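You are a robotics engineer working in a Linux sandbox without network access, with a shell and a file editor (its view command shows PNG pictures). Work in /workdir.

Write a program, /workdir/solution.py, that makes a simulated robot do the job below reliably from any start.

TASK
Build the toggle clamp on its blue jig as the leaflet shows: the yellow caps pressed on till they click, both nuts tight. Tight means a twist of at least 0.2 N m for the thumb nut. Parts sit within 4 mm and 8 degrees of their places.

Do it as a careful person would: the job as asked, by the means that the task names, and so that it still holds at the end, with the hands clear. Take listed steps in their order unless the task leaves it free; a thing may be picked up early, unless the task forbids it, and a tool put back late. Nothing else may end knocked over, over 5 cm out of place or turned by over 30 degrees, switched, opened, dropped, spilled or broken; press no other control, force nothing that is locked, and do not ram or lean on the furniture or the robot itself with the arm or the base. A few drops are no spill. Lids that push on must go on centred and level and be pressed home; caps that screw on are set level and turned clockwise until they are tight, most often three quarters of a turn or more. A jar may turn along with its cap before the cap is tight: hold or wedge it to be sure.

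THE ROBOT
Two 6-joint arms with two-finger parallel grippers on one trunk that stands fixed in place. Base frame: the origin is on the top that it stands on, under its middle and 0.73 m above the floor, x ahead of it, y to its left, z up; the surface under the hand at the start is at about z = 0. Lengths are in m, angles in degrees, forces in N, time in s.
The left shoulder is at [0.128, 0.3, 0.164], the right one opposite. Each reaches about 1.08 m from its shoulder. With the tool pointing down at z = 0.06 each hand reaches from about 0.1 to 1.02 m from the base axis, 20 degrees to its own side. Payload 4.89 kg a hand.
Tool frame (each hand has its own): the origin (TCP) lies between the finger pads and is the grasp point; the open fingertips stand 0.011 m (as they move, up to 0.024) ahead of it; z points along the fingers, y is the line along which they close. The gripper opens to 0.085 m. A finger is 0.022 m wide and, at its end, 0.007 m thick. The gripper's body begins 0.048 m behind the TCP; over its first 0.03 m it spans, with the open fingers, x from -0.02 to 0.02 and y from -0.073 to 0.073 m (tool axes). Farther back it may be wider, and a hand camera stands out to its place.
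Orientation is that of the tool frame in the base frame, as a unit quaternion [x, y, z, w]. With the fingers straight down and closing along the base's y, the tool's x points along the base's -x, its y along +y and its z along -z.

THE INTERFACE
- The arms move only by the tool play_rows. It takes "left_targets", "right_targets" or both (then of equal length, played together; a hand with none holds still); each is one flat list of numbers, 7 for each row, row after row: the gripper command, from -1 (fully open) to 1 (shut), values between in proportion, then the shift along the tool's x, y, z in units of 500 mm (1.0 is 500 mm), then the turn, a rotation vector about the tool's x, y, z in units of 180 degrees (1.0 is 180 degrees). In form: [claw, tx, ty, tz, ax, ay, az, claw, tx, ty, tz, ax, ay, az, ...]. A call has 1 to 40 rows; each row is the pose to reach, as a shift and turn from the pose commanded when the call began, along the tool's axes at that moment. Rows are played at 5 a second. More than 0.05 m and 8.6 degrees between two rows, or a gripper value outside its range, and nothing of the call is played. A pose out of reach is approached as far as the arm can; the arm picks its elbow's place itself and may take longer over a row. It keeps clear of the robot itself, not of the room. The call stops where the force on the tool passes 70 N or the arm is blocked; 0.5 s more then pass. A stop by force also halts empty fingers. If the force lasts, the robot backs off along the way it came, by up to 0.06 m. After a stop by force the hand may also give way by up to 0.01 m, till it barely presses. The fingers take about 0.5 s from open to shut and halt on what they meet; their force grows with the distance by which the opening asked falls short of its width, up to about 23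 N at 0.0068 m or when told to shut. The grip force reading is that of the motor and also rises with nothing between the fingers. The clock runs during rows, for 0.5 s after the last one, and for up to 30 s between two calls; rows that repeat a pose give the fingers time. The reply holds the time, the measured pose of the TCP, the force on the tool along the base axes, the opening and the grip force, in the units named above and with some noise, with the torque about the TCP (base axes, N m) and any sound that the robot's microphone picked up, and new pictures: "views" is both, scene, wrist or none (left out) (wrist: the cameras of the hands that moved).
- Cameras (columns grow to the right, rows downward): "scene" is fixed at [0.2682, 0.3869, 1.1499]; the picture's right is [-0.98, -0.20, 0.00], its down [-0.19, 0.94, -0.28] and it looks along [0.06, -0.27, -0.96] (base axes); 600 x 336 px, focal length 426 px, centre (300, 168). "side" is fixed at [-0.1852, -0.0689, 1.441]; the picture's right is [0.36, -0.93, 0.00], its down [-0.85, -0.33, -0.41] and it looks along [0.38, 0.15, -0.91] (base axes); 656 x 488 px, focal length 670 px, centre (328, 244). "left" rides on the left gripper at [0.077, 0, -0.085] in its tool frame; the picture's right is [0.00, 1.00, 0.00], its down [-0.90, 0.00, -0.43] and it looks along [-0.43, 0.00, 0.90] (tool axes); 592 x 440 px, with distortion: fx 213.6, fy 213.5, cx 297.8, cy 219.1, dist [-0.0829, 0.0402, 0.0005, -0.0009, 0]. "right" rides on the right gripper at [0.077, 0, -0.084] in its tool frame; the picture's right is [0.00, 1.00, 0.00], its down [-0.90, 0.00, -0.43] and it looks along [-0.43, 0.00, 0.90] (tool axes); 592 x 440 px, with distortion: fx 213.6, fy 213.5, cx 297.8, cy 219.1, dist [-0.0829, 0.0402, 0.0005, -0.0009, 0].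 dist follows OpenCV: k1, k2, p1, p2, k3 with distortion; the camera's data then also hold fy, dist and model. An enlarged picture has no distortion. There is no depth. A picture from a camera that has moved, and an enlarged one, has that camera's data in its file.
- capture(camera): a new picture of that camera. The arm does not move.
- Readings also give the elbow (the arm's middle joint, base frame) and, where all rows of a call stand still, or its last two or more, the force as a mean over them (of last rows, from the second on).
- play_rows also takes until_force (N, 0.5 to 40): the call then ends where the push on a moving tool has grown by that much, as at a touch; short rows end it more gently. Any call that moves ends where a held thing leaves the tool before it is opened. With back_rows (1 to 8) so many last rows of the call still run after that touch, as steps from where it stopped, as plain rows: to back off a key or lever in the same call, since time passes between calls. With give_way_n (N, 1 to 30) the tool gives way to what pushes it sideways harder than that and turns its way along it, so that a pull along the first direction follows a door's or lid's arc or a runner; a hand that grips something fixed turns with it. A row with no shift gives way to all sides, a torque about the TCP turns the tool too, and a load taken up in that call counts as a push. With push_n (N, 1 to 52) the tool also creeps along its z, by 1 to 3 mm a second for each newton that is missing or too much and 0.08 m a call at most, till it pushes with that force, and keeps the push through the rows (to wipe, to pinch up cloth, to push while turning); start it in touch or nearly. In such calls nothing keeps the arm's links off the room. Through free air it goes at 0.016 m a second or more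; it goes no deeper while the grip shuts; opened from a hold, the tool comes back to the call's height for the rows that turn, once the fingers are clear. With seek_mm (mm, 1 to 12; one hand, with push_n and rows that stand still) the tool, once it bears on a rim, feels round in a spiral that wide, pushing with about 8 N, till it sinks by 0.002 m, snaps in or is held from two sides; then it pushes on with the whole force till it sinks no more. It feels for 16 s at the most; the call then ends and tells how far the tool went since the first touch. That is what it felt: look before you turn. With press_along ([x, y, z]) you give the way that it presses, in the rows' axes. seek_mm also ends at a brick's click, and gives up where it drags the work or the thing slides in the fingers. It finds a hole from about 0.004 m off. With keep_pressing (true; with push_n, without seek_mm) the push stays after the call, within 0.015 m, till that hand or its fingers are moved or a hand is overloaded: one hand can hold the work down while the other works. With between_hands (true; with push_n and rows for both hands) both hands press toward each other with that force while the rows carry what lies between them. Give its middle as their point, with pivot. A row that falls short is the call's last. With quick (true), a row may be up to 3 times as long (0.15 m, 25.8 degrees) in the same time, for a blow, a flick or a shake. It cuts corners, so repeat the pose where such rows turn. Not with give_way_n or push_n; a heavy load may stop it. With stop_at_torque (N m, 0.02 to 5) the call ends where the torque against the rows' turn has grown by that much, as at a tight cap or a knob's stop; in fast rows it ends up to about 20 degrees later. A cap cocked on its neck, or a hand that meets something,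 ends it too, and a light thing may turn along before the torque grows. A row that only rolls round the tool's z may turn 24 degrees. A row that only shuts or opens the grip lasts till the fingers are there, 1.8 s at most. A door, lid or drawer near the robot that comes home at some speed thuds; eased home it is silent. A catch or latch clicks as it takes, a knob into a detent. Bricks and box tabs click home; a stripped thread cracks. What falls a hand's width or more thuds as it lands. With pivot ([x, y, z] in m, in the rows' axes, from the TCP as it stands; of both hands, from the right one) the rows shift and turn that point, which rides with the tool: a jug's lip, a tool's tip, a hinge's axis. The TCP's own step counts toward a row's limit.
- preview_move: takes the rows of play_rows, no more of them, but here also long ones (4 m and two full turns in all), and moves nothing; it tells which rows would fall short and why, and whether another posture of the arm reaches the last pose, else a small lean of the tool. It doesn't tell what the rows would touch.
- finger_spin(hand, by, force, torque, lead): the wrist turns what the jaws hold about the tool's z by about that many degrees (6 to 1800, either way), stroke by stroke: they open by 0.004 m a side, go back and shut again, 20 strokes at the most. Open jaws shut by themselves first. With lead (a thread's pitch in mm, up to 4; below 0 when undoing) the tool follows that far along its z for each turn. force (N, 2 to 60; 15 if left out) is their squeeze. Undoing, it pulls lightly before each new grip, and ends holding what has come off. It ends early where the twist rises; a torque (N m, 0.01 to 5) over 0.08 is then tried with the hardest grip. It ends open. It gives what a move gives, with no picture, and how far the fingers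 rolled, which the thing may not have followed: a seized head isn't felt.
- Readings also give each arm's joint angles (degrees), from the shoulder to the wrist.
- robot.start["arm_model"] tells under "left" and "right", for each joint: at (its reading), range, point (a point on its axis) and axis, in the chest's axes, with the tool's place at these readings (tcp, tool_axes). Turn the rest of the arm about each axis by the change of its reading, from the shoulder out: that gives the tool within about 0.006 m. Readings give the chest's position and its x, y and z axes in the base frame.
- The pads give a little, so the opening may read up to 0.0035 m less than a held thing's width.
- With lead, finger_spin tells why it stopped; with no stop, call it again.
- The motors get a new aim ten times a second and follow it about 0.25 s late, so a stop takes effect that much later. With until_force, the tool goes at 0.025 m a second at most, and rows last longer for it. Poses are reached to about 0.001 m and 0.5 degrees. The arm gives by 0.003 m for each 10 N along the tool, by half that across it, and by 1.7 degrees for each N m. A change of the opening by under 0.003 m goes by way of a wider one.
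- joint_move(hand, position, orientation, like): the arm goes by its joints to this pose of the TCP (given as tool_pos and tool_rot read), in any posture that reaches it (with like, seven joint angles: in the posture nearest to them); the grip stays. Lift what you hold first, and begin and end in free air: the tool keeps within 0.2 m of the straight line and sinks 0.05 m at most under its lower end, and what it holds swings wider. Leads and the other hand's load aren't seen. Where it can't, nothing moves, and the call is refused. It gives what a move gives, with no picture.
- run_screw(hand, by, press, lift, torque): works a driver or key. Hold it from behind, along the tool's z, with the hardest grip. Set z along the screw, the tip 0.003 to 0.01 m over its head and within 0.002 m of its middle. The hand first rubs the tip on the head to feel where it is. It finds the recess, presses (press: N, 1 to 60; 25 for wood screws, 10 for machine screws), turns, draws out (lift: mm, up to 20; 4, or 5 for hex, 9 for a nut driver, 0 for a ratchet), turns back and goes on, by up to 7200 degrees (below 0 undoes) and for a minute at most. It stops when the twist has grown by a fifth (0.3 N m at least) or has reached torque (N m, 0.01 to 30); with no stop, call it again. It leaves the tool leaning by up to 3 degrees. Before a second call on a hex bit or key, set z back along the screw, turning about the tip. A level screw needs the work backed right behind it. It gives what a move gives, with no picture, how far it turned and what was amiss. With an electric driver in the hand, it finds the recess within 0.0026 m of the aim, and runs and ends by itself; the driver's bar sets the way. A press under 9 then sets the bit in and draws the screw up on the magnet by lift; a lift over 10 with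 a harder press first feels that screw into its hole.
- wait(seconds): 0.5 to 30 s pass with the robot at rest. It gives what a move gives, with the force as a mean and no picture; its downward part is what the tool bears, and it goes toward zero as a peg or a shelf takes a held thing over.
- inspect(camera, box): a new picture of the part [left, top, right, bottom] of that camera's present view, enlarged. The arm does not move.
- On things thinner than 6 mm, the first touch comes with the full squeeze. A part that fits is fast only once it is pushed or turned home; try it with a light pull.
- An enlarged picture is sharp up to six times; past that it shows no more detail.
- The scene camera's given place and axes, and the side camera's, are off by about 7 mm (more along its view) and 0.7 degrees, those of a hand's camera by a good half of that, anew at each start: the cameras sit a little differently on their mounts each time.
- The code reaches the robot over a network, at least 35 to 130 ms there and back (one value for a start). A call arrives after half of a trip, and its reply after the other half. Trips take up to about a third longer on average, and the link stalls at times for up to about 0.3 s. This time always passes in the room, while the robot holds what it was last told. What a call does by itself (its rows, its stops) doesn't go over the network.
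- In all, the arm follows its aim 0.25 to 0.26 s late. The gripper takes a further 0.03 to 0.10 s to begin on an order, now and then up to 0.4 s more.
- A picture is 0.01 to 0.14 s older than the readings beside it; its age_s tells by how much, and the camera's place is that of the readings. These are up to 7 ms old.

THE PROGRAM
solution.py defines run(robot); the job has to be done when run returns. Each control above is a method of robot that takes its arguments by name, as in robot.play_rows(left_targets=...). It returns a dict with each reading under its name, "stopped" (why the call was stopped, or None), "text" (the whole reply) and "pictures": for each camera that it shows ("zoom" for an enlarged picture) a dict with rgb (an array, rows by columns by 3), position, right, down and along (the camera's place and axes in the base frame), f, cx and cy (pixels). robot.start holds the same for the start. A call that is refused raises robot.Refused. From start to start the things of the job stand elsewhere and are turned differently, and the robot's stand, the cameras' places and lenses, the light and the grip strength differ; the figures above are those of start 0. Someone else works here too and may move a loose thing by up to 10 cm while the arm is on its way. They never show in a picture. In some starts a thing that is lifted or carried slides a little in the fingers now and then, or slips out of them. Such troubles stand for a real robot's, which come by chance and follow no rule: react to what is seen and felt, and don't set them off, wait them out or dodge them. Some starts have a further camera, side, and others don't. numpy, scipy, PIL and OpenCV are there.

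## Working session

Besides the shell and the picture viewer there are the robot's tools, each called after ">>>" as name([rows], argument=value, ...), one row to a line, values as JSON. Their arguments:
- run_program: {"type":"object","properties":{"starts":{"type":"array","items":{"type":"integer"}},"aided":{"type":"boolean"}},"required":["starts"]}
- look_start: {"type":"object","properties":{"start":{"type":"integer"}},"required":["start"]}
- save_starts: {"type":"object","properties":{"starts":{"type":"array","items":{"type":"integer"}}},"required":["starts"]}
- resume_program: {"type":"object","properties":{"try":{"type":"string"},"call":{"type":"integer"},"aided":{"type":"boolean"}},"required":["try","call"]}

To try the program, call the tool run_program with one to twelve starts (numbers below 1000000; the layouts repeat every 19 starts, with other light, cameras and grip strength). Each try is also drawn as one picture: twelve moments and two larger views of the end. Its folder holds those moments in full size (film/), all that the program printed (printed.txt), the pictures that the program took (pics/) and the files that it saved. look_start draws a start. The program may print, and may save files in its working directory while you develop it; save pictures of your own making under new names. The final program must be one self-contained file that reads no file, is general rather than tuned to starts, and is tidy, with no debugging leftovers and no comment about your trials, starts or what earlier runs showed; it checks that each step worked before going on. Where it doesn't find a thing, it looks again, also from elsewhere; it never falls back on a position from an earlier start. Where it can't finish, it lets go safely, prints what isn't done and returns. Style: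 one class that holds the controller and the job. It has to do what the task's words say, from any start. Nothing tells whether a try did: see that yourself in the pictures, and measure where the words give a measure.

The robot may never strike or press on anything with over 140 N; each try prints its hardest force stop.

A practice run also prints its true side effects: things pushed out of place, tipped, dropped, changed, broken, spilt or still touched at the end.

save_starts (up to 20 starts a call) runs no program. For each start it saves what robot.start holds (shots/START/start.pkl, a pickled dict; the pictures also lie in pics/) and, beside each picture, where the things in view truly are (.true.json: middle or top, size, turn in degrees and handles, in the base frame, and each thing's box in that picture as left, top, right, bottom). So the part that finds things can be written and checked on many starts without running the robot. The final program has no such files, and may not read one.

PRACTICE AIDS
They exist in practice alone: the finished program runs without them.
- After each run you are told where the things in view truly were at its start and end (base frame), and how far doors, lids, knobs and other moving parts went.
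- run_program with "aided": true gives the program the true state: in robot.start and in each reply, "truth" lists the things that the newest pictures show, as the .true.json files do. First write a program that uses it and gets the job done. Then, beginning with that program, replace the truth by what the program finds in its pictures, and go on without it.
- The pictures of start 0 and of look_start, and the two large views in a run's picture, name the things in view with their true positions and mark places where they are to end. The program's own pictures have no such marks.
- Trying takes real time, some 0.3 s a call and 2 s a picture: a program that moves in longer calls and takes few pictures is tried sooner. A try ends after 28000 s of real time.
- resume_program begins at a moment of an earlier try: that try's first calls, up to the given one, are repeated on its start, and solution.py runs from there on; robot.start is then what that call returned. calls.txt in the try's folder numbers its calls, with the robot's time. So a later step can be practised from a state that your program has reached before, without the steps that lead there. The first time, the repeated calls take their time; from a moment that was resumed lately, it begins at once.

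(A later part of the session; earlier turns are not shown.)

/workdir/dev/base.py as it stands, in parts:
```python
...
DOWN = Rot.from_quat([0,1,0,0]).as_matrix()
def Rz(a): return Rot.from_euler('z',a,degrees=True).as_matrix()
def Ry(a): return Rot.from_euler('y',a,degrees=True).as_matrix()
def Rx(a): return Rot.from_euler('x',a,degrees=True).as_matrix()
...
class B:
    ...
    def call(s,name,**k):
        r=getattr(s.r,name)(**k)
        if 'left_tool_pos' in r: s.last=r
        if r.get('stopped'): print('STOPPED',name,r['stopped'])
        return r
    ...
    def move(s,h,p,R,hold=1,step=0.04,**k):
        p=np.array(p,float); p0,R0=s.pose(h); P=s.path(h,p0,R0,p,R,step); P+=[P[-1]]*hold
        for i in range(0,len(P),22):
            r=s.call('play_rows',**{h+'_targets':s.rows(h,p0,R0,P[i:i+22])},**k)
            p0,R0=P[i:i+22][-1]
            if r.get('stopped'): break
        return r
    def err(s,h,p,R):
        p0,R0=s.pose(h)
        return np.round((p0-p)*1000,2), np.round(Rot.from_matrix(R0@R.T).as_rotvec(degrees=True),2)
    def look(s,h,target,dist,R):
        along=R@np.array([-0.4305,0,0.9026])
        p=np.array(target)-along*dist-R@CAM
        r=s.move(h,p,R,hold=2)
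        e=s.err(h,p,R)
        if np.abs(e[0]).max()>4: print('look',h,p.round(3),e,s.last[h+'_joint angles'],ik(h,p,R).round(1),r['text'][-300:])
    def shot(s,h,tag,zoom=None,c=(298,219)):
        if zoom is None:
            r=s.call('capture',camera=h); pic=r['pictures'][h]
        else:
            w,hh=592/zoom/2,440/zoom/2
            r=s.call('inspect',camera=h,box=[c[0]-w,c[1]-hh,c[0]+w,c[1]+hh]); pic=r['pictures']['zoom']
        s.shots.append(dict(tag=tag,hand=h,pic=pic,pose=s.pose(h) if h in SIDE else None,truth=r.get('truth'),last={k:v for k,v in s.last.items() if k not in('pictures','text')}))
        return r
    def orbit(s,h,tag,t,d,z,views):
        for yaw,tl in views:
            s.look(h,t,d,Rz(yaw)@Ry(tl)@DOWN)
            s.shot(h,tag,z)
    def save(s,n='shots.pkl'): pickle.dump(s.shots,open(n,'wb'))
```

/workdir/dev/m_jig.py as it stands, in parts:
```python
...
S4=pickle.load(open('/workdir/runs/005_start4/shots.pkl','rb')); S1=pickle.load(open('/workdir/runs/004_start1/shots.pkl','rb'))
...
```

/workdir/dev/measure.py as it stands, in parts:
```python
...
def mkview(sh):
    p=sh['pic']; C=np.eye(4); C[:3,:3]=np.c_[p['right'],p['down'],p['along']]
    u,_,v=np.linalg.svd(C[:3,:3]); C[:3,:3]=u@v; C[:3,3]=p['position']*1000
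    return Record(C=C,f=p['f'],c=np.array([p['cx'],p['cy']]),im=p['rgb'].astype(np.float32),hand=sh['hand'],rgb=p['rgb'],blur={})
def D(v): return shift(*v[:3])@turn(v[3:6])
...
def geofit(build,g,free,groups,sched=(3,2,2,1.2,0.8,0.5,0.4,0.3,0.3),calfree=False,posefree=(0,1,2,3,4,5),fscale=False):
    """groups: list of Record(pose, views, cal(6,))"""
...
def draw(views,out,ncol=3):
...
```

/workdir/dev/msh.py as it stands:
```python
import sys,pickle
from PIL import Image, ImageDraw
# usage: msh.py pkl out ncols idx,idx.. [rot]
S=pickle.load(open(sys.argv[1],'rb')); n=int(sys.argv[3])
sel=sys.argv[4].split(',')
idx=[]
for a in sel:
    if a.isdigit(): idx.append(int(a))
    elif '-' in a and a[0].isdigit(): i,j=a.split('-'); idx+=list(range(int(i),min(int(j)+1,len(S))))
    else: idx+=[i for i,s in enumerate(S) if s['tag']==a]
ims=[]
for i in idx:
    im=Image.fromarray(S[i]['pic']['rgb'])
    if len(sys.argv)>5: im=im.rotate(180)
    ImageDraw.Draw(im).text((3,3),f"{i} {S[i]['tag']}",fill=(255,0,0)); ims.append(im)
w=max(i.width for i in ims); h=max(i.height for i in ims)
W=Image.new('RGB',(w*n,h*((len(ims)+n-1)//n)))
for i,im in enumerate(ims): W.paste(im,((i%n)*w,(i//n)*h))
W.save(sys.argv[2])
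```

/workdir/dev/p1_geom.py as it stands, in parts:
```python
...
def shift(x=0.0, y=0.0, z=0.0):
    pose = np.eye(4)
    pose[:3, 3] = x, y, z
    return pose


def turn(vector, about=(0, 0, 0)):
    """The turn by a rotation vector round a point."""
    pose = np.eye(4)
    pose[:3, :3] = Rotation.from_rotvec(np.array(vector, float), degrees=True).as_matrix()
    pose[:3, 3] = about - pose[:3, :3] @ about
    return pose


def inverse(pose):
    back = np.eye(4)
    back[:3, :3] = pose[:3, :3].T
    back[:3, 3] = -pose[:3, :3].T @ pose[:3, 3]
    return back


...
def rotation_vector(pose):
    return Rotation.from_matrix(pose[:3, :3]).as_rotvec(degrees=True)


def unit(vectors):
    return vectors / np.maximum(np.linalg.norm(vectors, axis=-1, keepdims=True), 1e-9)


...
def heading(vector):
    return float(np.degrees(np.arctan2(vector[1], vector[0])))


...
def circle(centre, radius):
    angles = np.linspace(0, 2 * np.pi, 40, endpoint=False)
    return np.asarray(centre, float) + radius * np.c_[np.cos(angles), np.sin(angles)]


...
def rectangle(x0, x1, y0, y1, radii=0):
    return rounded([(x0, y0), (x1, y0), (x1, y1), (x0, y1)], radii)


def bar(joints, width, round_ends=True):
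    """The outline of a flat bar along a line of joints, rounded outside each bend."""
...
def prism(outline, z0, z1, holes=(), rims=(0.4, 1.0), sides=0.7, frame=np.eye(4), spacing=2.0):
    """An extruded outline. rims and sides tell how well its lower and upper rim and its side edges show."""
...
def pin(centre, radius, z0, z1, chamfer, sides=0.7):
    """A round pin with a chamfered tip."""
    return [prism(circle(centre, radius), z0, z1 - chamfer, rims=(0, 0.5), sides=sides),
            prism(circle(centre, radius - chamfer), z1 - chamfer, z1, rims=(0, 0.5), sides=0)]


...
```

View /workdir/tmp/a.png

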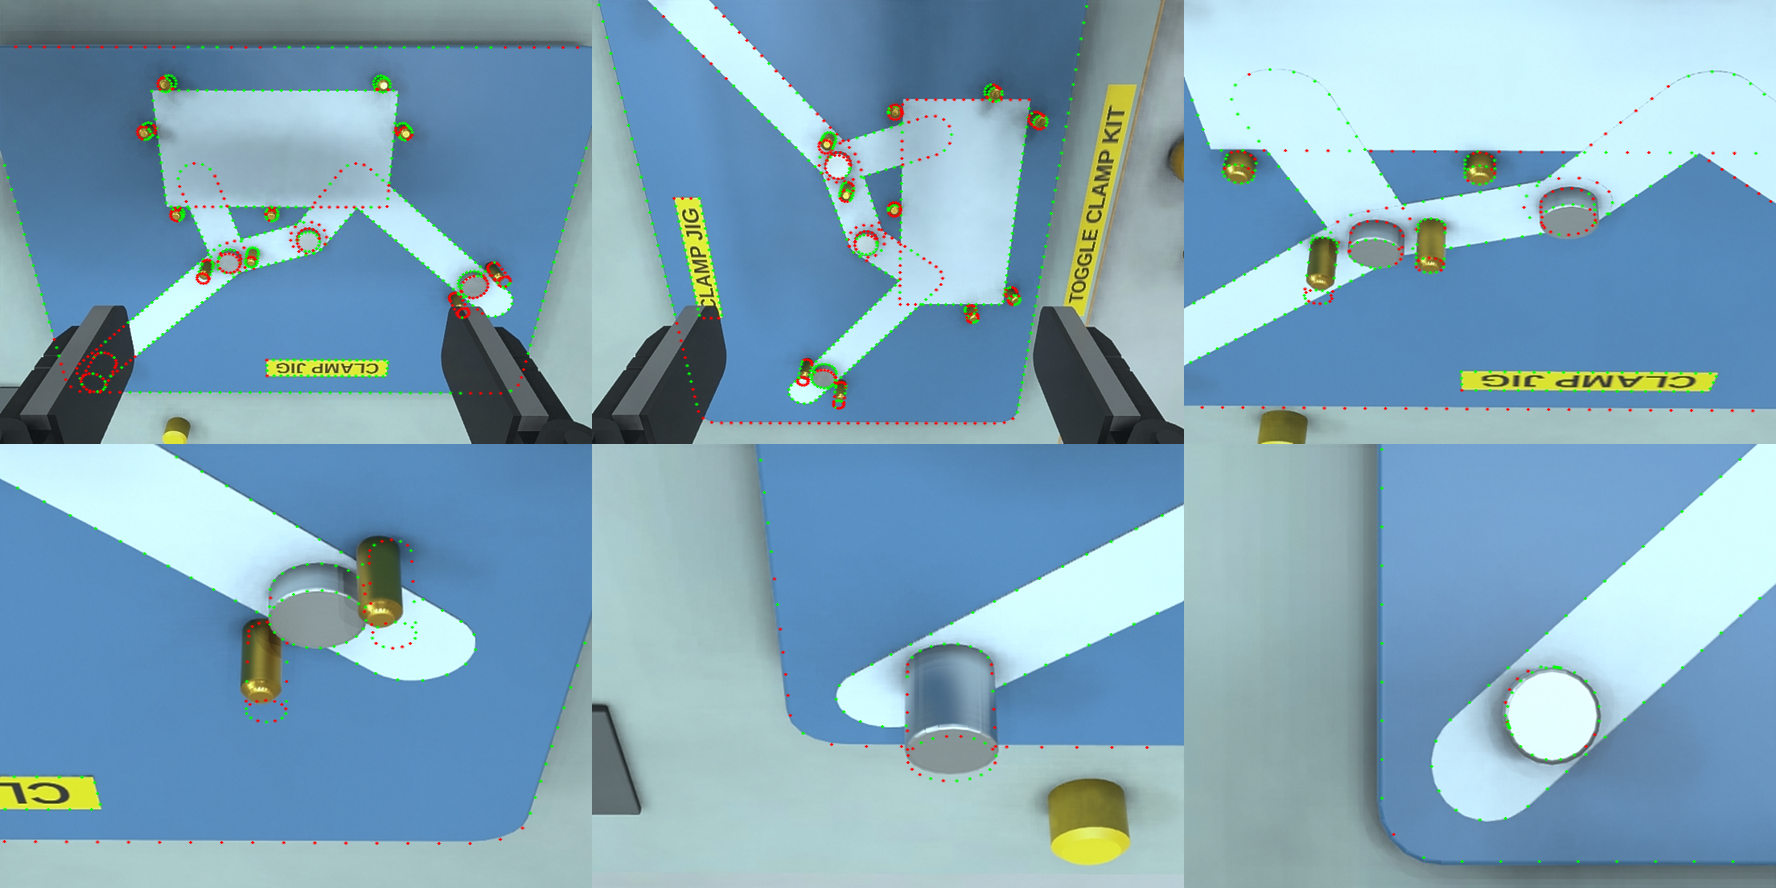

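```bash
cd /workdir/dev; cat > m_jig2.py <<'E'
from m_jig import *
g,cal,_,pose=pickle.load(open('/workdir/tmp/jig.pkl','rb'))
for i in(6,7,8,9): g[f'p{i}h']=10.5
g.update(p6x=-72,p6y=46.5,p7x=-56,p7y=65,r0h=4.7,r3h=14.7,pc=1.2)
G4=Record(pose=pose,views=[mkview(s) for s in S4[:14]],cal=cal)
free=[k for k in g if k not in('t','fx0','pc')]
geofit(build,g,free,[G4],sched=(1.5,1,0.7,0.5,0.4,0.3),calfree=True)
pickle.dump((g,G4.cal,_,G4.pose),open('/workdir/tmp/jig.pkl','wb'))
np.set_printoptions(suppress=True)
import io,contextlib
for i,v in enumerate(G4.views[:10]):
    G=Record(pose=G4.pose.copy(),views=[v],cal=G4.cal.copy())
    with contextlib.redirect_stdout(io.StringIO()): geofit(build,g,[],[G],sched=(0.6,0.4,0.3),posefree=(0,1,2,5))
    d=inverse(G4.pose)@G.pose
    print(i,(G.pose[:3,3]-G4.pose[:3,3]).round(2),rotation_vector(d).round(2),np.median(np.abs(v.draw[2]/v.draw[3])).round(3), S4[i]['pic']['age_s'], (S4[i]['pose'][0]*1000+S4[i]['pose'][1]@[77,0,-85]-v.C[:3,3]).round(2))
E
python3 m_jig2.py
```

```text
median |e| mm 0.109 inliers 0.66
{'x0': -104.52, 'x1': 164.27, 'y0': -59.53, 'y1': 134.25, 'rad': 9.85, 'fx1': 90.97, 'fy0': -42.0, 'fy1': 13.03, 'cx': 21.9, 'cy': 30.0, 'dx': 62.04, 'dy': 42.02, 'ex': -79.24, 'ey': 68.98, 'fx': 147.51, 'fy': 118.88, 'w': 18.11, 'wl': 18.05, 'wh': 18.07, 'lx0': -25.04, 'lx1': 44.9, 'ly0': 108.9, 'ly1': 121.0, 'p0x': -19.44, 'p0y': -24.96, 'p0h': 8.48, 'p1x': 94.45, 'p1y': -24.99, 'p1h': 8.62, 'p2x': -8.0, 'p2y': -45.31, 'p2h': 8.58, 'p3x': 82.92, 'p3y': -45.34, 'p3h': 8.67, 'p4x': 39.97, 'p4y': 16.24, 'p4h': 4.32, 'p5x': 85.92, 'p5y': 16.3, 'p5h': 4.35, 'p6x': -72.23, 'p6y': 46.42, 'p6h': 11.67, 'p7x': -55.89, 'p7y': 65.1, 'p7h': 11.57, 'p8x': 50.14, 'p8y': 38.33, 'p8h': 10.72, 'p9x': 73.8, 'p9y': 45.63, 'p9h': 10.76, 'r0x':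 22.05, 'r0y': 30.04, 'r0h': 3.8, 'r0r': 5.46, 'r1x': 61.99, 'r1y': 42.05, 'r1h': 4.63, 'r1r': 5.56, 'r2x': -64.03, 'r2y': 55.78, 'r2h': 4.73, 'r2r': 6.8, 'r3x': 138.51, 'r3y': 110.58, 'r3h': 14.4, 'r3r': 6.69, 'pr': 2.9}
 pose [ 3.1278e+02 -1.3000e-01  2.5870e+01] [ 0.00e+00 -3.00e-02 -8.99e+01] cal [ 1.94 -1.41 -3.4  -0.04 -0.01 -0.2 ] [0.06, 0.08, 0.14, 0.15, 0.11, 0.14, 0.08, 0.16, 0.12, 0.06, 0.1, 0.12, 0.02, 0.05]
0 [0.02 0.04 0.08] [ 0.  0. -0.] 0.055 0.099 [0.46 0.09 0.05]
1 [0.03 0.   0.08] [ 0.   -0.    0.01] 0.076 0.132 [-0.16  0.07  0.11]
2 [-0.01 -0.16  0.01] [0.   0.   0.02] 0.095 0.112 [-0.37  0.02  0.28]
3 [-0.12 -0.28  0.07] [0.   0.   0.02] 0.065 0.109 [ 0.42 -0.14  0.03]
4 [-0.05  0.09  0.26] [0.   0.   0.03] 0.079 0.122 [ 0.51 -0.12 -0.1 ]
5 [ 0.07 -0.26  0.18] [0.   0.   0.02] 0.053 0.107 [ 0.07  0.32 -0.11]
6 [0.04 0.05 0.14] [0.   0.   0.01] 0.052 0.116 [ 0.17 -0.09  0.36]
7 [-0.21 -0.    0.13] [-0.    0.   -0.01] 0.07 0.129 [0.26 0.38 0.11]
8 [-0.28  0.07 -0.01] [-0.    0.    0.06] 0.069 0.122 [-0.16  0.25  0.17]
9 [0.03 0.01 0.13] [0.   0.   0.01] 0.057 0.101 [ 0.17 -0.1   0.02]
```

```bash
cd /workdir/dev; sed -i "s/c=np.array(\[p\['cx'\],p\['cy'\]\])/c=np.array([p['cx'],p['cy']])-0.5/" measure.py; python3 m_jig2.py | tail -13 | cut -c1-250; cat > m_parts.py <<'E'
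from measure import *
import m_jig
np.set_printoptions(suppress=True)
S4,S1=m_jig.S4,m_jig.S1
gj,cal4,_,jp=pickle.load(open('/workdir/tmp/jig.pkl','rb'))
G1=Record(pose=shift(0,100,0)@jp,views=[mkview(s) for s in S1[27:30]],cal=np.zeros(6))
geofit(m_jig.build,gj,[],[G1],sched=(5,4,3,2,1.5,1,0.5,0.4),calfree=True,posefree=(0,1))
cal1=G1.cal
def grp(S,idx,cal,c,yaw,mid): return Record(pose=shift(*c)@turn(yaw*Z)@shift(*-np.array(mid)),views=[mkview(S[i]) for i in idx],cal=cal.copy())
out=[]
# foot
def foot(g):
    G=Record(**g)
    return [prism(rectangle(G.x0,G.x1,G.y0+G.ft-0.5,G.y1,(0,0,G.rad,G.rad)),0,G.t),
      prism(rectangle(G.x0,G.x1,0,G.fh,(0,0,G.fr,G.fr)),-G.y0-G.ft,-G.y0,holes=[((G.hx,G.hz),G.hr),((G.hx2,G.hz),G.hr)],rims=(1,1),frame=turn(90*X)),
      *pin((0,0),G.r,G.t,G.h,G.ch),*pin((G.bx,0),G.r,G.t,G.h,G.ch)]
g=dict(x0=-16,x1=91,y0=-42,y1=13,ft=6,rad=7,t=5,fh=27,fr=1.5,hx=2.5,hx2=72.5,hz=17,hr=3.3,r=4,h=45,ch=1.3,bx=75)
G=grp(S4,range(17,25),cal4,(306,233,32.5),63,(37.5,-14.5,22.5))
geofit(foot,g,['fh','hz','hx','hx2'],[G],sched=(3,3,2,2,1.5),posefree=(0,1,5)); geofit(foot,g,[k for k in g if k!='fr'],[G],sched=(2,1.5,1,1,.7,.5,.4,.3)); out+=[G.views[i] for i in(2,4)]
def arm(g):
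    G=Record(**g); e=np.array([G.ex,G.ey]); d=unit(e)
    fr=shift(*(e-d*G.bo),G.bz)@turn((heading(d)+90)*Z)@turn(90*Y)
    return [prism(bar([e,(0,0),(G.cx,G.cy)],G.w),0,G.t,holes=[((0,0),G.hr)]),*pin((G.cx,G.cy),G.r,G.t,G.h,G.ch),
      prism(circle((0,0),G.br),G.b0,G.b1,rims=(0.5,0),frame=fr),prism(circle((0,0),G.kr),G.b1,G.b2,rims=(0.5,0.5),frame=fr)]
g=dict(ex=-79.2,ey=69,cx=22,cy=30,w=18,t=11,hr=4.3,r=4,h=30.5,ch=1.3,bo=0,bz=5.5,br=3,b0=-15,b1=22,b2=33,kr=5)
G=grp(S4,range(25,30),cal4,(443,284,25.4),-121,(-37,36,15.2))
geofit(arm,g,['t','b0','b1','b2'],[G],sched=(3,3,2,2,1.5),posefree=(0,1,5)); geofit(arm,g,[k for k in g if k!='ey'],[G],sched=(2,1.5,1,1,.7,.5,.4,.3)); out+=[G.views[i] for i in(1,3)]
def cap(g):
    G=Record(**g); return [prism(circle((0,0),G.r),0,G.t),prism(circle((0,0),G.r2),G.t,G.h,rims=(0,1),sides=0)]
g=dict(r=8,t=11,r2=6,h=12.5); G=grp(S4,range(14,17),cal4,(493,-107,10.3),0,(0,0,0))
geofit(cap,g,list(g),[G],sched=(1.5,1,1,.7,.5,.4,.3),posefree=(0,1,2)); out+=[G.views[0]]
def link(g):
    G=Record(**g); return [prism(bar([(0,0),(G.dx,42)],G.w),0,G.t,holes=[((0,0),G.hr)]),*pin((G.dx,42),G.r,G.t,G.h,G.ch)]
g=dict(dx=-13,w=18,t=11,hr=4.3,r=4,h=30.5,ch=1.3); G=grp(S1,range(12,15),np.zeros(6),(303,260,25.4),-148,(-6.5,21,15.2))
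geofit(link,g,[],[G],sched=(5,4,3,2,1.5,1),posefree=(0,1),calfree=True);geofit(link,g,list(g),[G],sched=(1,1,.7,.5,.4,.3),posefree=(0,1,5),calfree=True); out+=[G.views[0]]
def strap(g):
    G=Record(**g); H=[((0,0),G.hr),((G.l,0),G.hr)]
    return [prism(bar([(0,0),(G.l,0)],G.w),G.b,G.h,holes=H)]+[prism(circle(c,G.br),0,G.b,holes=[(c,r)],rims=(0.4,0)) for c,r in H]
g=dict(l=75,w=19,b=10,h=17,hr=4.4,br=8); G=grp(S1,range(18,21),cal1,(393,-180,18.6),-90,(37.5,0,8.5))
geofit(strap,g,['b'],[G],sched=(3,2,2,1.5),posefree=(0,1,5));geofit(strap,g,list(g),[G],sched=(1,1,.7,.5,.4,.3)); out+=[G.views[1]]
def handle(g):
    G=Record(**g); d=np.array([62,42]); w=np.array([np.cos(np.radians(G.a)),np.sin(np.radians(G.a))])
    return [prism(bar([(G.cx,30),d,d+w*(G.s0+10)],G.w),G.z0,G.z1,holes=[((G.cx,30),G.hr),(d,G.hr)]),
       prism(rectangle(G.s0,G.s1,-G.sw,G.sw,G.sr),G.h0,G.h1,rims=(0.5,0.5),frame=shift(62,42)@turn(G.a*Z))]
g=dict(cx=22,a=42,w=18,z0=3,z1=11,hr=4.3,s0=32,s1=115,sw=10.5,sr=2,h0=2,h1=12); G=grp(S1,range(21,24),cal1,(533,-250,17.2),-95,(84,74,7))
geofit(handle,g,['s0','s1'],[G],sched=(4,3,2,2,1.5),posefree=(0,1,5));geofit(handle,g,[k for k in g if k!='z1'],[G],sched=(1.5,1,1,.7,.5,.4,.3)); out+=[G.views[1]]
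def nut(g):
    G=Record(**g); return [prism(circle((0,0),G.r),G.z0,14,holes=[((0,0),G.hr)])]
g=dict(r=12,z0=5,hr=4.1); G=grp(S1,(25,26),cal1,(501,-94,11),0,(0,0,0))
geofit(nut,g,list(g),[G],sched=(2,2,1.5,1,1,.7,.5,.4,.3),posefree=(0,1,2,3,4)); out+=[G.views[1]]
draw(out,'/workdir/tmp/a.png')
E
python3 m_parts.py
```

```text
median |e| mm 0.112 inliers 0.65
{'x0': -104.45, 'x1': 164.26, 'y0': -59.51, 'y1': 134.31, 'rad': 9.7, 'fx1': 90.93, 'fy0': -41.98, 'fy1': 13.03, 'cx': 21.97, 'cy': 30.05, 'dx': 62.05, 'dy': 41.95, 'ex': -79.16, 'ey': 68.88, 'fx': 147.53, 'fy': 118.94, 'w': 18.1, 'wl': 18.07, 'wh': 
 pose [ 3.1283e+02 -1.2000e-01  2.5890e+01] [-8.000e-02 -4.000e-02 -8.995e+01] cal [ 2.   -1.01 -3.33  0.11 -0.08 -0.17] [0.07, 0.11, 0.13, 0.13, 0.14, 0.13, 0.08, 0.18, 0.15, 0.06, 0.08, 0.1, 0.06, 0.05]
0 [0.03 0.06 0.05] [0.   0.   0.01] 0.052 0.099 [0.46 0.09 0.05]
1 [0.04 0.02 0.1 ] [0.   0.   0.02] 0.082 0.132 [-0.16  0.07  0.11]
2 [-0.02 -0.14  0.06] [-0.   -0.    0.01] 0.107 0.112 [-0.37  0.02  0.28]
3 [-0.11 -0.27  0.13] [0.   0.   0.05] 0.093 0.109 [ 0.42 -0.14  0.03]
4 [-0.07  0.09  0.31] [0.   0.   0.02] 0.109 0.122 [ 0.51 -0.12 -0.1 ]
5 [ 0.06 -0.24  0.2 ] [-0.   -0.    0.04] 0.07 0.107 [ 0.07  0.32 -0.11]
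6 [0.06 0.05 0.14] [-0.   -0.    0.02] 0.062 0.116 [ 0.17 -0.09  0.36]
7 [-0.17  0.01  0.16] [ 0.    0.   -0.02] 0.084 0.129 [0.26 0.38 0.11]
8 [-0.2  0.  -0.1] [ 0.   -0.    0.05] 0.067 0.122 [-0.16  0.25  0.17]
9 [-0.01 -0.07  0.17] [ 0.   -0.    0.04] 0.055 0.101 [ 0.17 -0.1   0.02]
median |e| mm 0.119 inliers 0.62
{}
 pose [313.24  99.87  25.89] [ -0.08  -0.04 -89.95] cal [-1.29 -2.06 -0.86 -0.08  0.07 -0.03] [0.13, 0.12, 0.12]
median |e| mm 0.175 inliers 0.56
{'fh': 28.5, 'hz': 17.56, 'hx': 2.86, 'hx2': 71.97}
 pose [275.84 205.99  10.  ] [ 0.    0.   62.85] cal [ 2.   -1.01 -3.33  0.11 -0.08 -0.17] [0.23, 0.13, 0.14, 0.1, 0.22, 0.15, 0.21, 0.16]
median |e| mm 0.078 inliers 0.76
{'x0': -15.96, 'x1': 90.79, 'y0': -41.84, 'y1': 12.82, 'ft': 6.04, 'rad': 8.07, 't': 4.51, 'fh': 27.81, 'hx': 2.84, 'hx2': 71.89, 'hz': 16.86, 'hr': 3.41, 'r': 3.95, 'h': 44.69, 'ch': 1.04, 'bx': 74.95}
 pose [276.04 205.92  10.65] [-0.21 -0.   62.85] cal [ 2.   -1.01 -3.33  0.11 -0.08 -0.17] [0.1, 0.05, 0.08, 0.08, 0.06, 0.05, 0.16, 0.07]
median |e| mm 0.101 inliers 0.67
{'t': 12.31, 'b0': -15.68, 'b1': 23.64, 'b2': 36.01}
 pose [392.87 270.87  10.2 ] [   0.      0.   -120.88] cal [ 2.   -1.01 -3.33  0.11 -0.08 -0.17] [0.06, 0.1, 0.14, 0.11, 0.08]
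median |e| mm 0.059 inliers 0.79
{'ex': -79.21, 'cx': 22.03, 'cy': 29.96, 'w': 18.03, 't': 11.88, 'hr': 4.22, 'r': 3.88, 'h': 30.75, 'ch': 1.38, 'bo': 1.32, 'bz': 6.55, 'br': 2.24, 'b0': -15.84, 'b1': 23.59, 'b2': 36.23, 'kr': 4.45}
 pose [392.89 270.85  10.68] [  -0.06   -0.08 -120.89] cal [ 2.   -1.01 -3.33  0.11 -0.08 -0.17] [0.03, 0.04, 0.1, 0.06, 0.05]
median |e| mm 0.031 inliers 0.82
{'r': 7.97, 't': 11.0, 'r2': 5.97, 'h': 12.49}
 pose [ 493.   -107.06   10.52] [0. 0. 0.] cal [ 2.   -1.01 -3.33  0.11 -0.08 -0.17] [0.02, 0.03, 0.16]
median |e| mm 0.083 inliers 0.73
{}
 pose [287.07 274.    10.2 ] [   0.    0. -148.] cal [ 2.21  3.11  0.9   0.12 -0.42  0.54] [0.1, 0.12, 0.05]
median |e| mm 0.035 inliers 0.81
{'dx': -14.12, 'w': 18.23, 't': 10.81, 'hr': 4.27, 'r': 3.91, 'h': 29.61, 'ch': 1.27}
 pose [287.05 274.29  10.2 ] [   0.      0.   -149.93] cal [ 3.18  2.25 -0.43 -0.12 -0.71  1.03] [0.03, 0.09, 0.04]
median |e| mm 0.108 inliers 0.81
{'b': 11.05}
 pose [ 393.25 -142.44   10.1 ] [  0.   0. -90.] cal [-1.29 -2.06 -0.86 -0.08  0.07 -0.03] [0.14, 0.03, 0.15]
median |e| mm 0.031 inliers 0.78
{'l': 75.04, 'w': 19.06, 'b': 9.67, 'h': 15.62, 'hr': 4.35, 'br': 8.31}
 pose [ 393.28 -142.44   11.37] [ -0.14   0.11 -89.94] cal [-1.29 -2.06 -0.86 -0.08  0.07 -0.03] [0.02, 0.02, 0.21]
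median |e| mm 0.309 inliers 0.32
{'s0': 29.4, 's1': 115.12}
 pose [ 467.3  -158.44   10.2 ] [  0.     0.   -95.49] cal [-1.29 -2.06 -0.86 -0.08  0.07 -0.03] [0.23, 0.3, 0.42]
median |e| mm 0.043 inliers 0.84
{'cx': 21.89, 'a': 41.99, 'w': 18.06, 'z0': 2.61, 'hr': 4.29, 's0': 28.18, 's1': 114.86, 'sw': 10.73, 'sr': 4.11, 'h0': 1.8, 'h1': 9.24}
 pose [ 466.99 -159.49   11.51] [  0.    -0.38 -95.18] cal [-1.29 -2.06 -0.86 -0.08  0.07 -0.03] [0.04, 0.04, 0.05]
median |e| mm 0.086 inliers 0.78
{'r': 12.84, 'z0': 5.0, 'hr': 4.27}
 pose [501.22 -95.12  11.72] [-8.53  3.16 -0.16] cal [-1.29 -2.06 -0.86 -0.08  0.07 -0.03] [0.1, 0.1]
```

View /workdir/tmp/a.png

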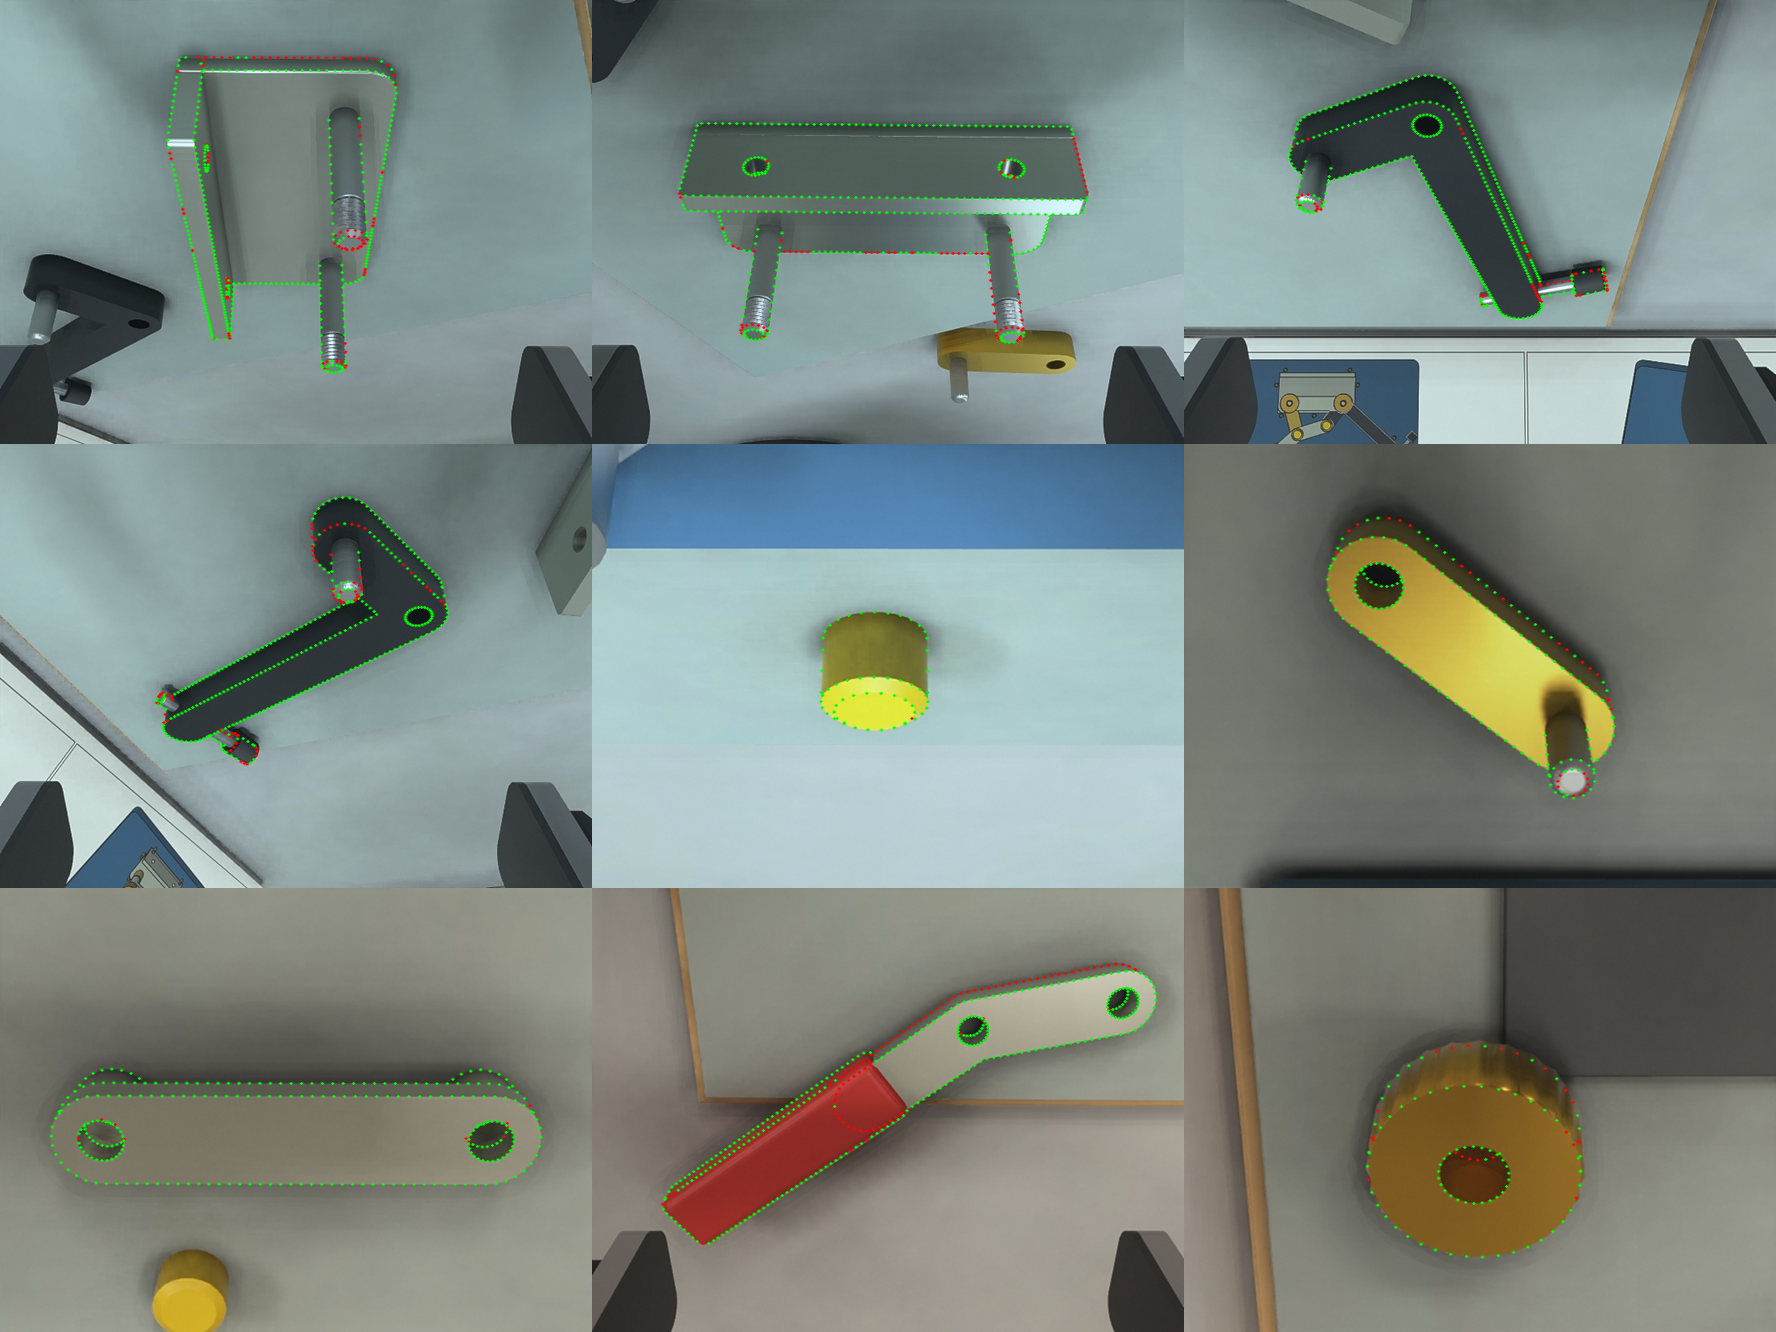

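```bash
cd /workdir
python3 - <<'E'
import pickle,cv2,numpy as np
S=pickle.load(open('runs/005_start4/shots.pkl','rb'))
a,b=S[33]['pic'],S[34]['pic']
for o in(0,0.5):
    v,u=np.mgrid[0:b['rgb'].shape[0],0:592].astype(np.float32); s=a['f']/b['f']
    w=cv2.remap(a['rgb'],((u+o-b['cx'])*s+a['cx']-o).astype(np.float32),((v+o-b['cy'])*s+a['cy']-o).astype(np.float32),cv2.INTER_CUBIC).mean(2).astype(np.float32)
    M=np.eye(2,3,dtype=np.float32); _,M=cv2.findTransformECC(w,b['rgb'].mean(2).astype(np.float32),M,cv2.MOTION_TRANSLATION)
    print(o,M[:,2],s)
E
cat dev/base.py > solution.py; cat >> solution.py <<'E'
def run(robot):
    b=B(robot); np.set_printoptions(suppress=True)
    b.move('right',[0.42,-0.35,0.30],DOWN)
    for t,v in [([0.34,0.07,0.025],(0,20)),([0.34,0.07,0.025],(0,-20)),([0.34,0.07,0.025],(90,0)),([0.34,0.07,0.025],(-90,0)),([0.34,0.14,0.025],(0,0)),([0.34,0.0,0.025],(0,0))]:
        b.orbit('left','jigL',t,0.23,2.2,[v])
    b.move('left',[0.40,0.30,0.25],DOWN)
    h='right'
    p=np.array([0.40,-0.10,0.12]); R=DOWN
    b.move(h,p,R,hold=0); print('arrive',b.err(h,p,R))
    for i in range(4): b.call('wait',seconds=0.5); print(' wait',b.err(h,p,R),b.last['right_contact_force'])
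    for i in range(4): b.move(h,p,R,hold=0); print(' corr',b.err(h,p,R))
    for d in ([0.0003,0,0],[0,0.0003,0],[0,0,-0.03],[0,0,-0.03],[0,0,0.03]):
        p=p+d; b.move(h,p,R,hold=1); print(d,b.err(h,p,R)); b.move(h,p,R,hold=0); print(' corr',b.err(h,p,R))
    p=np.array([0.33,-0.15,0.045])
    for w in (85,50,26,18,0):
        b.grip[h]=1-2*w/85
        b.move(h,p,R,hold=4)
        r=b.move(h,p-[0,0,0.03],R,step=0.002,hold=0,until_force=3)
        print('touch',w,r['right_gripper_width'],r['right_tool_pos'],r['right_contact_force'],r['right_finger_force'],r['clock'])
        if w==18: print(r['text'])
        r=b.call('wait',seconds=0.6); print('   ',r['right_tool_pos'],r['right_contact_force'])
    b.move(h,p+[0,0,0.08],R)
    b.look('left',[0.40,-0.05,0.20],0.17,Rz(-90)@Ry(-62)@DOWN)
    for name,c,yaw,w in [('strap',[0.3933,-0.18,0.040],90,19),('cap',[0.437,-0.203,0.038],0,16),('nut',[0.501,-0.0945,0.040],0,26),('handle',[0.5145,-0.2395,0.036],-53,18)]:
        R=Rz(yaw)@DOWN; c=np.array(c); b.grip[h]=1-2*(w+16)/85
        b.move(h,[c[0],c[1]-0.02,0.2],R); b.move(h,c+[0,0,0.03],R);b.move(h,c+[0,0,0.03],R); f0=b.call('wait',seconds=2)['right_contact_force']; b.move(h,c,R,step=0.01)
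        b.grip[h]=1; r=b.move(h,c,R,hold=4); print(name,r['right_gripper_width'],r['right_finger_force'],r['right_contact_force'])
        b.move(h,c+[0,0,0.03],R); r=b.call('wait',seconds=2); print('  weight',np.array(r['right_contact_force'])-f0,r['right_ft_torque'],r['right_gripper_width'])
        b.shot(h,name+'_in',2.2 if w in(18,19) else 5,(298,295 if w in(18,19) else 305))
        b.move(h,[c[0],c[1]-0.02,0.225],R)
        Rs=Rz(0 if w in(18,19) else 90)@DOWN
        b.move(h,[0.40,-0.05,0.215],Rs,hold=2); b.shot('left',name+'_side',3.5 if w in(18,19) else 6)
        b.move(h,[0.40,-0.07,0.215],Rx(45)@Rs,hold=2); b.shot('left',name+'_under',3.5 if w in(18,19) else 6)
        b.move(h,[c[0],c[1]-0.02,0.225],R); b.move(h,c+[0,0,0.02],R); b.move(h,c+[0,0,0.001],R,step=0.005)
        b.grip[h]=1-2*(w+16)/85; b.move(h,c+[0,0,0.001],R,hold=3); b.move(h,c+[0,0,0.1],R)
    b.save()
E
```

```text
0 [0.9123184  0.25821918] 0.3895227229511314
0.5 [ 0.1417489 -0.5325905] 0.3895227229511314
```

>>> run_program(starts=[1])

```text
start 1: the program ran to its end; ended at 213 s after 128 calls; force stops 0; side effects: none; picture: runs/006_start1/film.png
truly, at the start (base frame, m): clamp foot middle [0.179, 0.134, 0.028], turned -60.0 degrees; clamp arm middle [0.321, 0.387, 0.025], turned -128.0 degrees; short link middle [0.303, 0.26, 0.025], turned -148.0 degrees; clamp handle middle [0.533, -0.25, 0.017], turned -95.0 degrees; cover strap middle [0.393, -0.18, 0.018], turned -90.0 degrees; pivot cap middle [0.437, -0.203, 0.016], turned -7.0 degrees; pivot cap middle [0.48, 0.035, 0.016], turned -38.0 degrees; thumb nut middle [0.501, -0.094, 0.018], turned -91.0 degrees; thumb nut middle [0.331, -0.32, 0.009], turned -109.0 degrees; toggle clamp leaflet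 middle [0.648, 0.398, 0.133], turned -90.0 degrees; clamp jig middle [0.35, 0.07, 0.025], turned -90.0 degrees; toggle clamp kit board middle [0.373, 0.07, 0.006], turned -90.0 degrees
truly, at the end (base frame, m): clamp foot middle [0.179, 0.134, 0.028], turned -60.0 degrees; clamp arm middle [0.321, 0.387, 0.025], turned -128.0 degrees; short link middle [0.303, 0.26, 0.025], turned -148.0 degrees; clamp handle middle [0.534, -0.249, 0.017], turned -95.0 degrees; cover strap middle [0.388, -0.179, 0.018], turned -90.0 degrees; pivot cap middle [0.443, -0.126, 0.016], turned -3.0 degrees; pivot cap middle [0.48, 0.035, 0.016], turned -38.0 degrees; thumb nut middle [0.502, -0.094, 0.018], turned -90.0 degrees; thumb nut middle [0.331, -0.32, 0.009], turned -109.0 degrees; clamp jig middle [0.35, 0.07, 0.025], turned -90.0 degrees; toggle clamp kit board middle [0.373, 0.07, 0.006], turned -90.0 degrees
-0.1502, 0.031] [0.4, -0.4, 0.1]
STOPPED play_rows stopped in row 8 (right hand): the force on the tool changed by as much as was asked; the commanded pose now lies on the row's line, as far along as the tool got
touch 26 0.0266 [0.3298, -0.1505, 0.0337] [-0.2, 0.3, 0.9] 0.0 61.8
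    [0.3297, -0.1494, 0.0339] [-0.7, -0.2, -0.2]
STOPPED play_rows stopped in row 8 (right hand): the force on the tool changed by as much as was asked; the commanded pose now lies on the row's line, as far along as the tool got
touch 18 0.0184 [0.3301, -0.1501, 0.0342] [0.6, -0.5, 0.0] 0.0 66.7
clock: 66.7
left_tool_pos: [0.4004, 0.2992, 0.2484]
left_tool_rot: [-0.002, 1.0, -0.002, -0.001]
left_contact_force: [-0.5, -0.3, 0.0]
left_ft_torque: [0.02, -0.02, -0.01]
left_gripper_width: 0.0856
left_finger_force: 0.1
left_joint angles: [-2.4, -20.7, 0.0, 121.1, 100.3, 89.8, -2.2]
left_elbow: [-0.0897, 0.4065, 0.5629]
right_tool_pos: [0.3301, -0.1501, 0.0342]
right_tool_rot: [0.0, 1.0, 0.0, 0.0]
right_contact_force: [0.6, -0.5, 0.0]
right_ft_torque: [-0.02, 0.02, 0.03]
right_gripper_width: 0.0184
right_finger_force: 0.0
right_joint angles: [24.4, 2.8, 0.0, 140.0, 142.8, 90.0, 24.4]
right_elbow: [0.0766, -0.405, 0.5898]
right joints allow a turn about the tool's z of: [150.0, -200.0]
chest position: [-0.0001, 0.0001, 0.1639]
chest axes: [[1.0, 0.0, 0.0], [0.0, 1.0, 0.0], [0.0, 0.0, 1.0]]
head pan, tilt: [3.5, 63.0]
stopped in row 8 (right hand): the force on the tool changed by as much as was asked; the commanded pose now lies on the row's line, as far along as the tool got
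    [0.3301, -0.1501, 0.0342] [-0.6, -0.4, 0.3]
STOPPED play_rows stopped in row 8 (right hand): the force on the tool changed by as much as was asked; the commanded pose now lies on the row's line, as far along as the tool got
touch 0 0.0 [0.3305, -0.1502, 0.0339] [0.2, 0.8, 0.9] 26.3 71.8
    [0.3305, -0.1502, 0.0339] [0.2, 0.3, -0.7]
strap 0.0188 35.7 [0.3, -1.9, 0.6]
  weight [ 0.  -0.4 -0.6] [-0.04, 0.02, 0.03] 0.0001
STOPPED play_rows stopped in row 1 (right hand): the held thing left the tool; the commanded pose is now the measured one
STOPPED play_rows stopped in row 3 (right hand): the held thing left the tool; the commanded pose is now the measured one
cap 0.0001 28.8 [0.5, -0.2, 0.2]
  weight [-1.1  1.3  0.6] [-0.01, 0.0, -0.02] 0.0001
nut 0.0265 35.4 [0.5, -0.1, 2.6]
  weight [-1.5 -0.7  0.5] [-0.02, 0.01, 0.03] 0.026
handle 0.0217 35.7 [0.7, 0.5, 0.8]
  weight [-0.9  0.6 -0.4] [0.01, 0.03, -0.01] 0.0217
```

```bash
cd /workdir; head -24 runs/006_start1/printed.txt | cut -c1-150;  python3 dev/msh.py runs/006_start1/shots.pkl tmp/a.png 3 6-17
```

```text
arrive (array([-1.3, -0.7,  2.3]), array([-0.34,  0.11,  0.11]))
 wait (array([-1. , -1. ,  2.6]), array([0., 0., 0.])) [0.2, 0.8, 0.5]
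 wait (array([-1. , -1. ,  2.6]), array([0., 0., 0.])) [0.3, 0.6, -0.5]
 wait (array([-1. , -1. ,  2.6]), array([0., 0., 0.])) [-0.3, 0.1, 1.3]
 wait (array([-1. , -1. ,  2.6]), array([0., 0., 0.])) [-0.1, 0.3, -0.4]
 corr (array([-0.9,  0.1, -1.3]), array([0.  , 0.  , 0.11]))
 corr (array([0.2, 1.1, 0.3]), array([0., 0., 0.]))
 corr (array([-0.1, -0.8,  0. ]), array([0., 0., 0.]))
 corr (array([-0.4,  0.7, -0.2]), array([0.  , 0.  , 0.11]))
[0.0003, 0, 0] (array([ 1.1, -0.4,  0. ]), array([0., 0., 0.]))
 corr (array([-0.1, -0.4, -0.2]), array([0., 0., 0.]))
[0, 0.0003, 0] (array([-0.2,  0.2, -0.3]), array([0.  , 0.  , 0.11]))
 corr (array([-0.2,  0.4,  0.9]), array([ 0.  ,  0.  , -0.46]))
[0, 0, -0.03] (array([-1. ,  1. , -1.4]), array([0., 0., 0.]))
 corr (array([ 0.1, -0.3, -0.2]), array([0., 0., 0.]))
[0, 0, -0.03] (array([0.8, 1.1, 0.1]), array([0., 0., 0.]))
 corr (array([-0.1,  0.1,  0.1]), array([0., 0., 0.]))
[0, 0, 0.03] (array([-0.3, -0.9, -0.3]), array([0., 0., 0.]))
 corr (array([ 0.7, -0.7, -0.4]), array([0., 0., 0.]))
STOPPED play_rows stopped in row 15 (right hand): the force on the tool changed by as much as was asked; the commanded pose now lies on the row's line
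touch 85 0.0853 [0.3282, -0.1493, 0.0209] [1.0, 0.9, 1.2] 0.2 51.6
    [0.3293, -0.1504, 0.021] [-1.3, -0.9, 0.7]
STOPPED play_rows stopped in row 9 (right hand): the force on the tool changed by as much as was asked; the commanded pose now lies on the row's line,
touch 50 0.05 [0.3309, -0.1503, 0.031] [-0.7, -0.7, -0.3] 0.1 56.9
```

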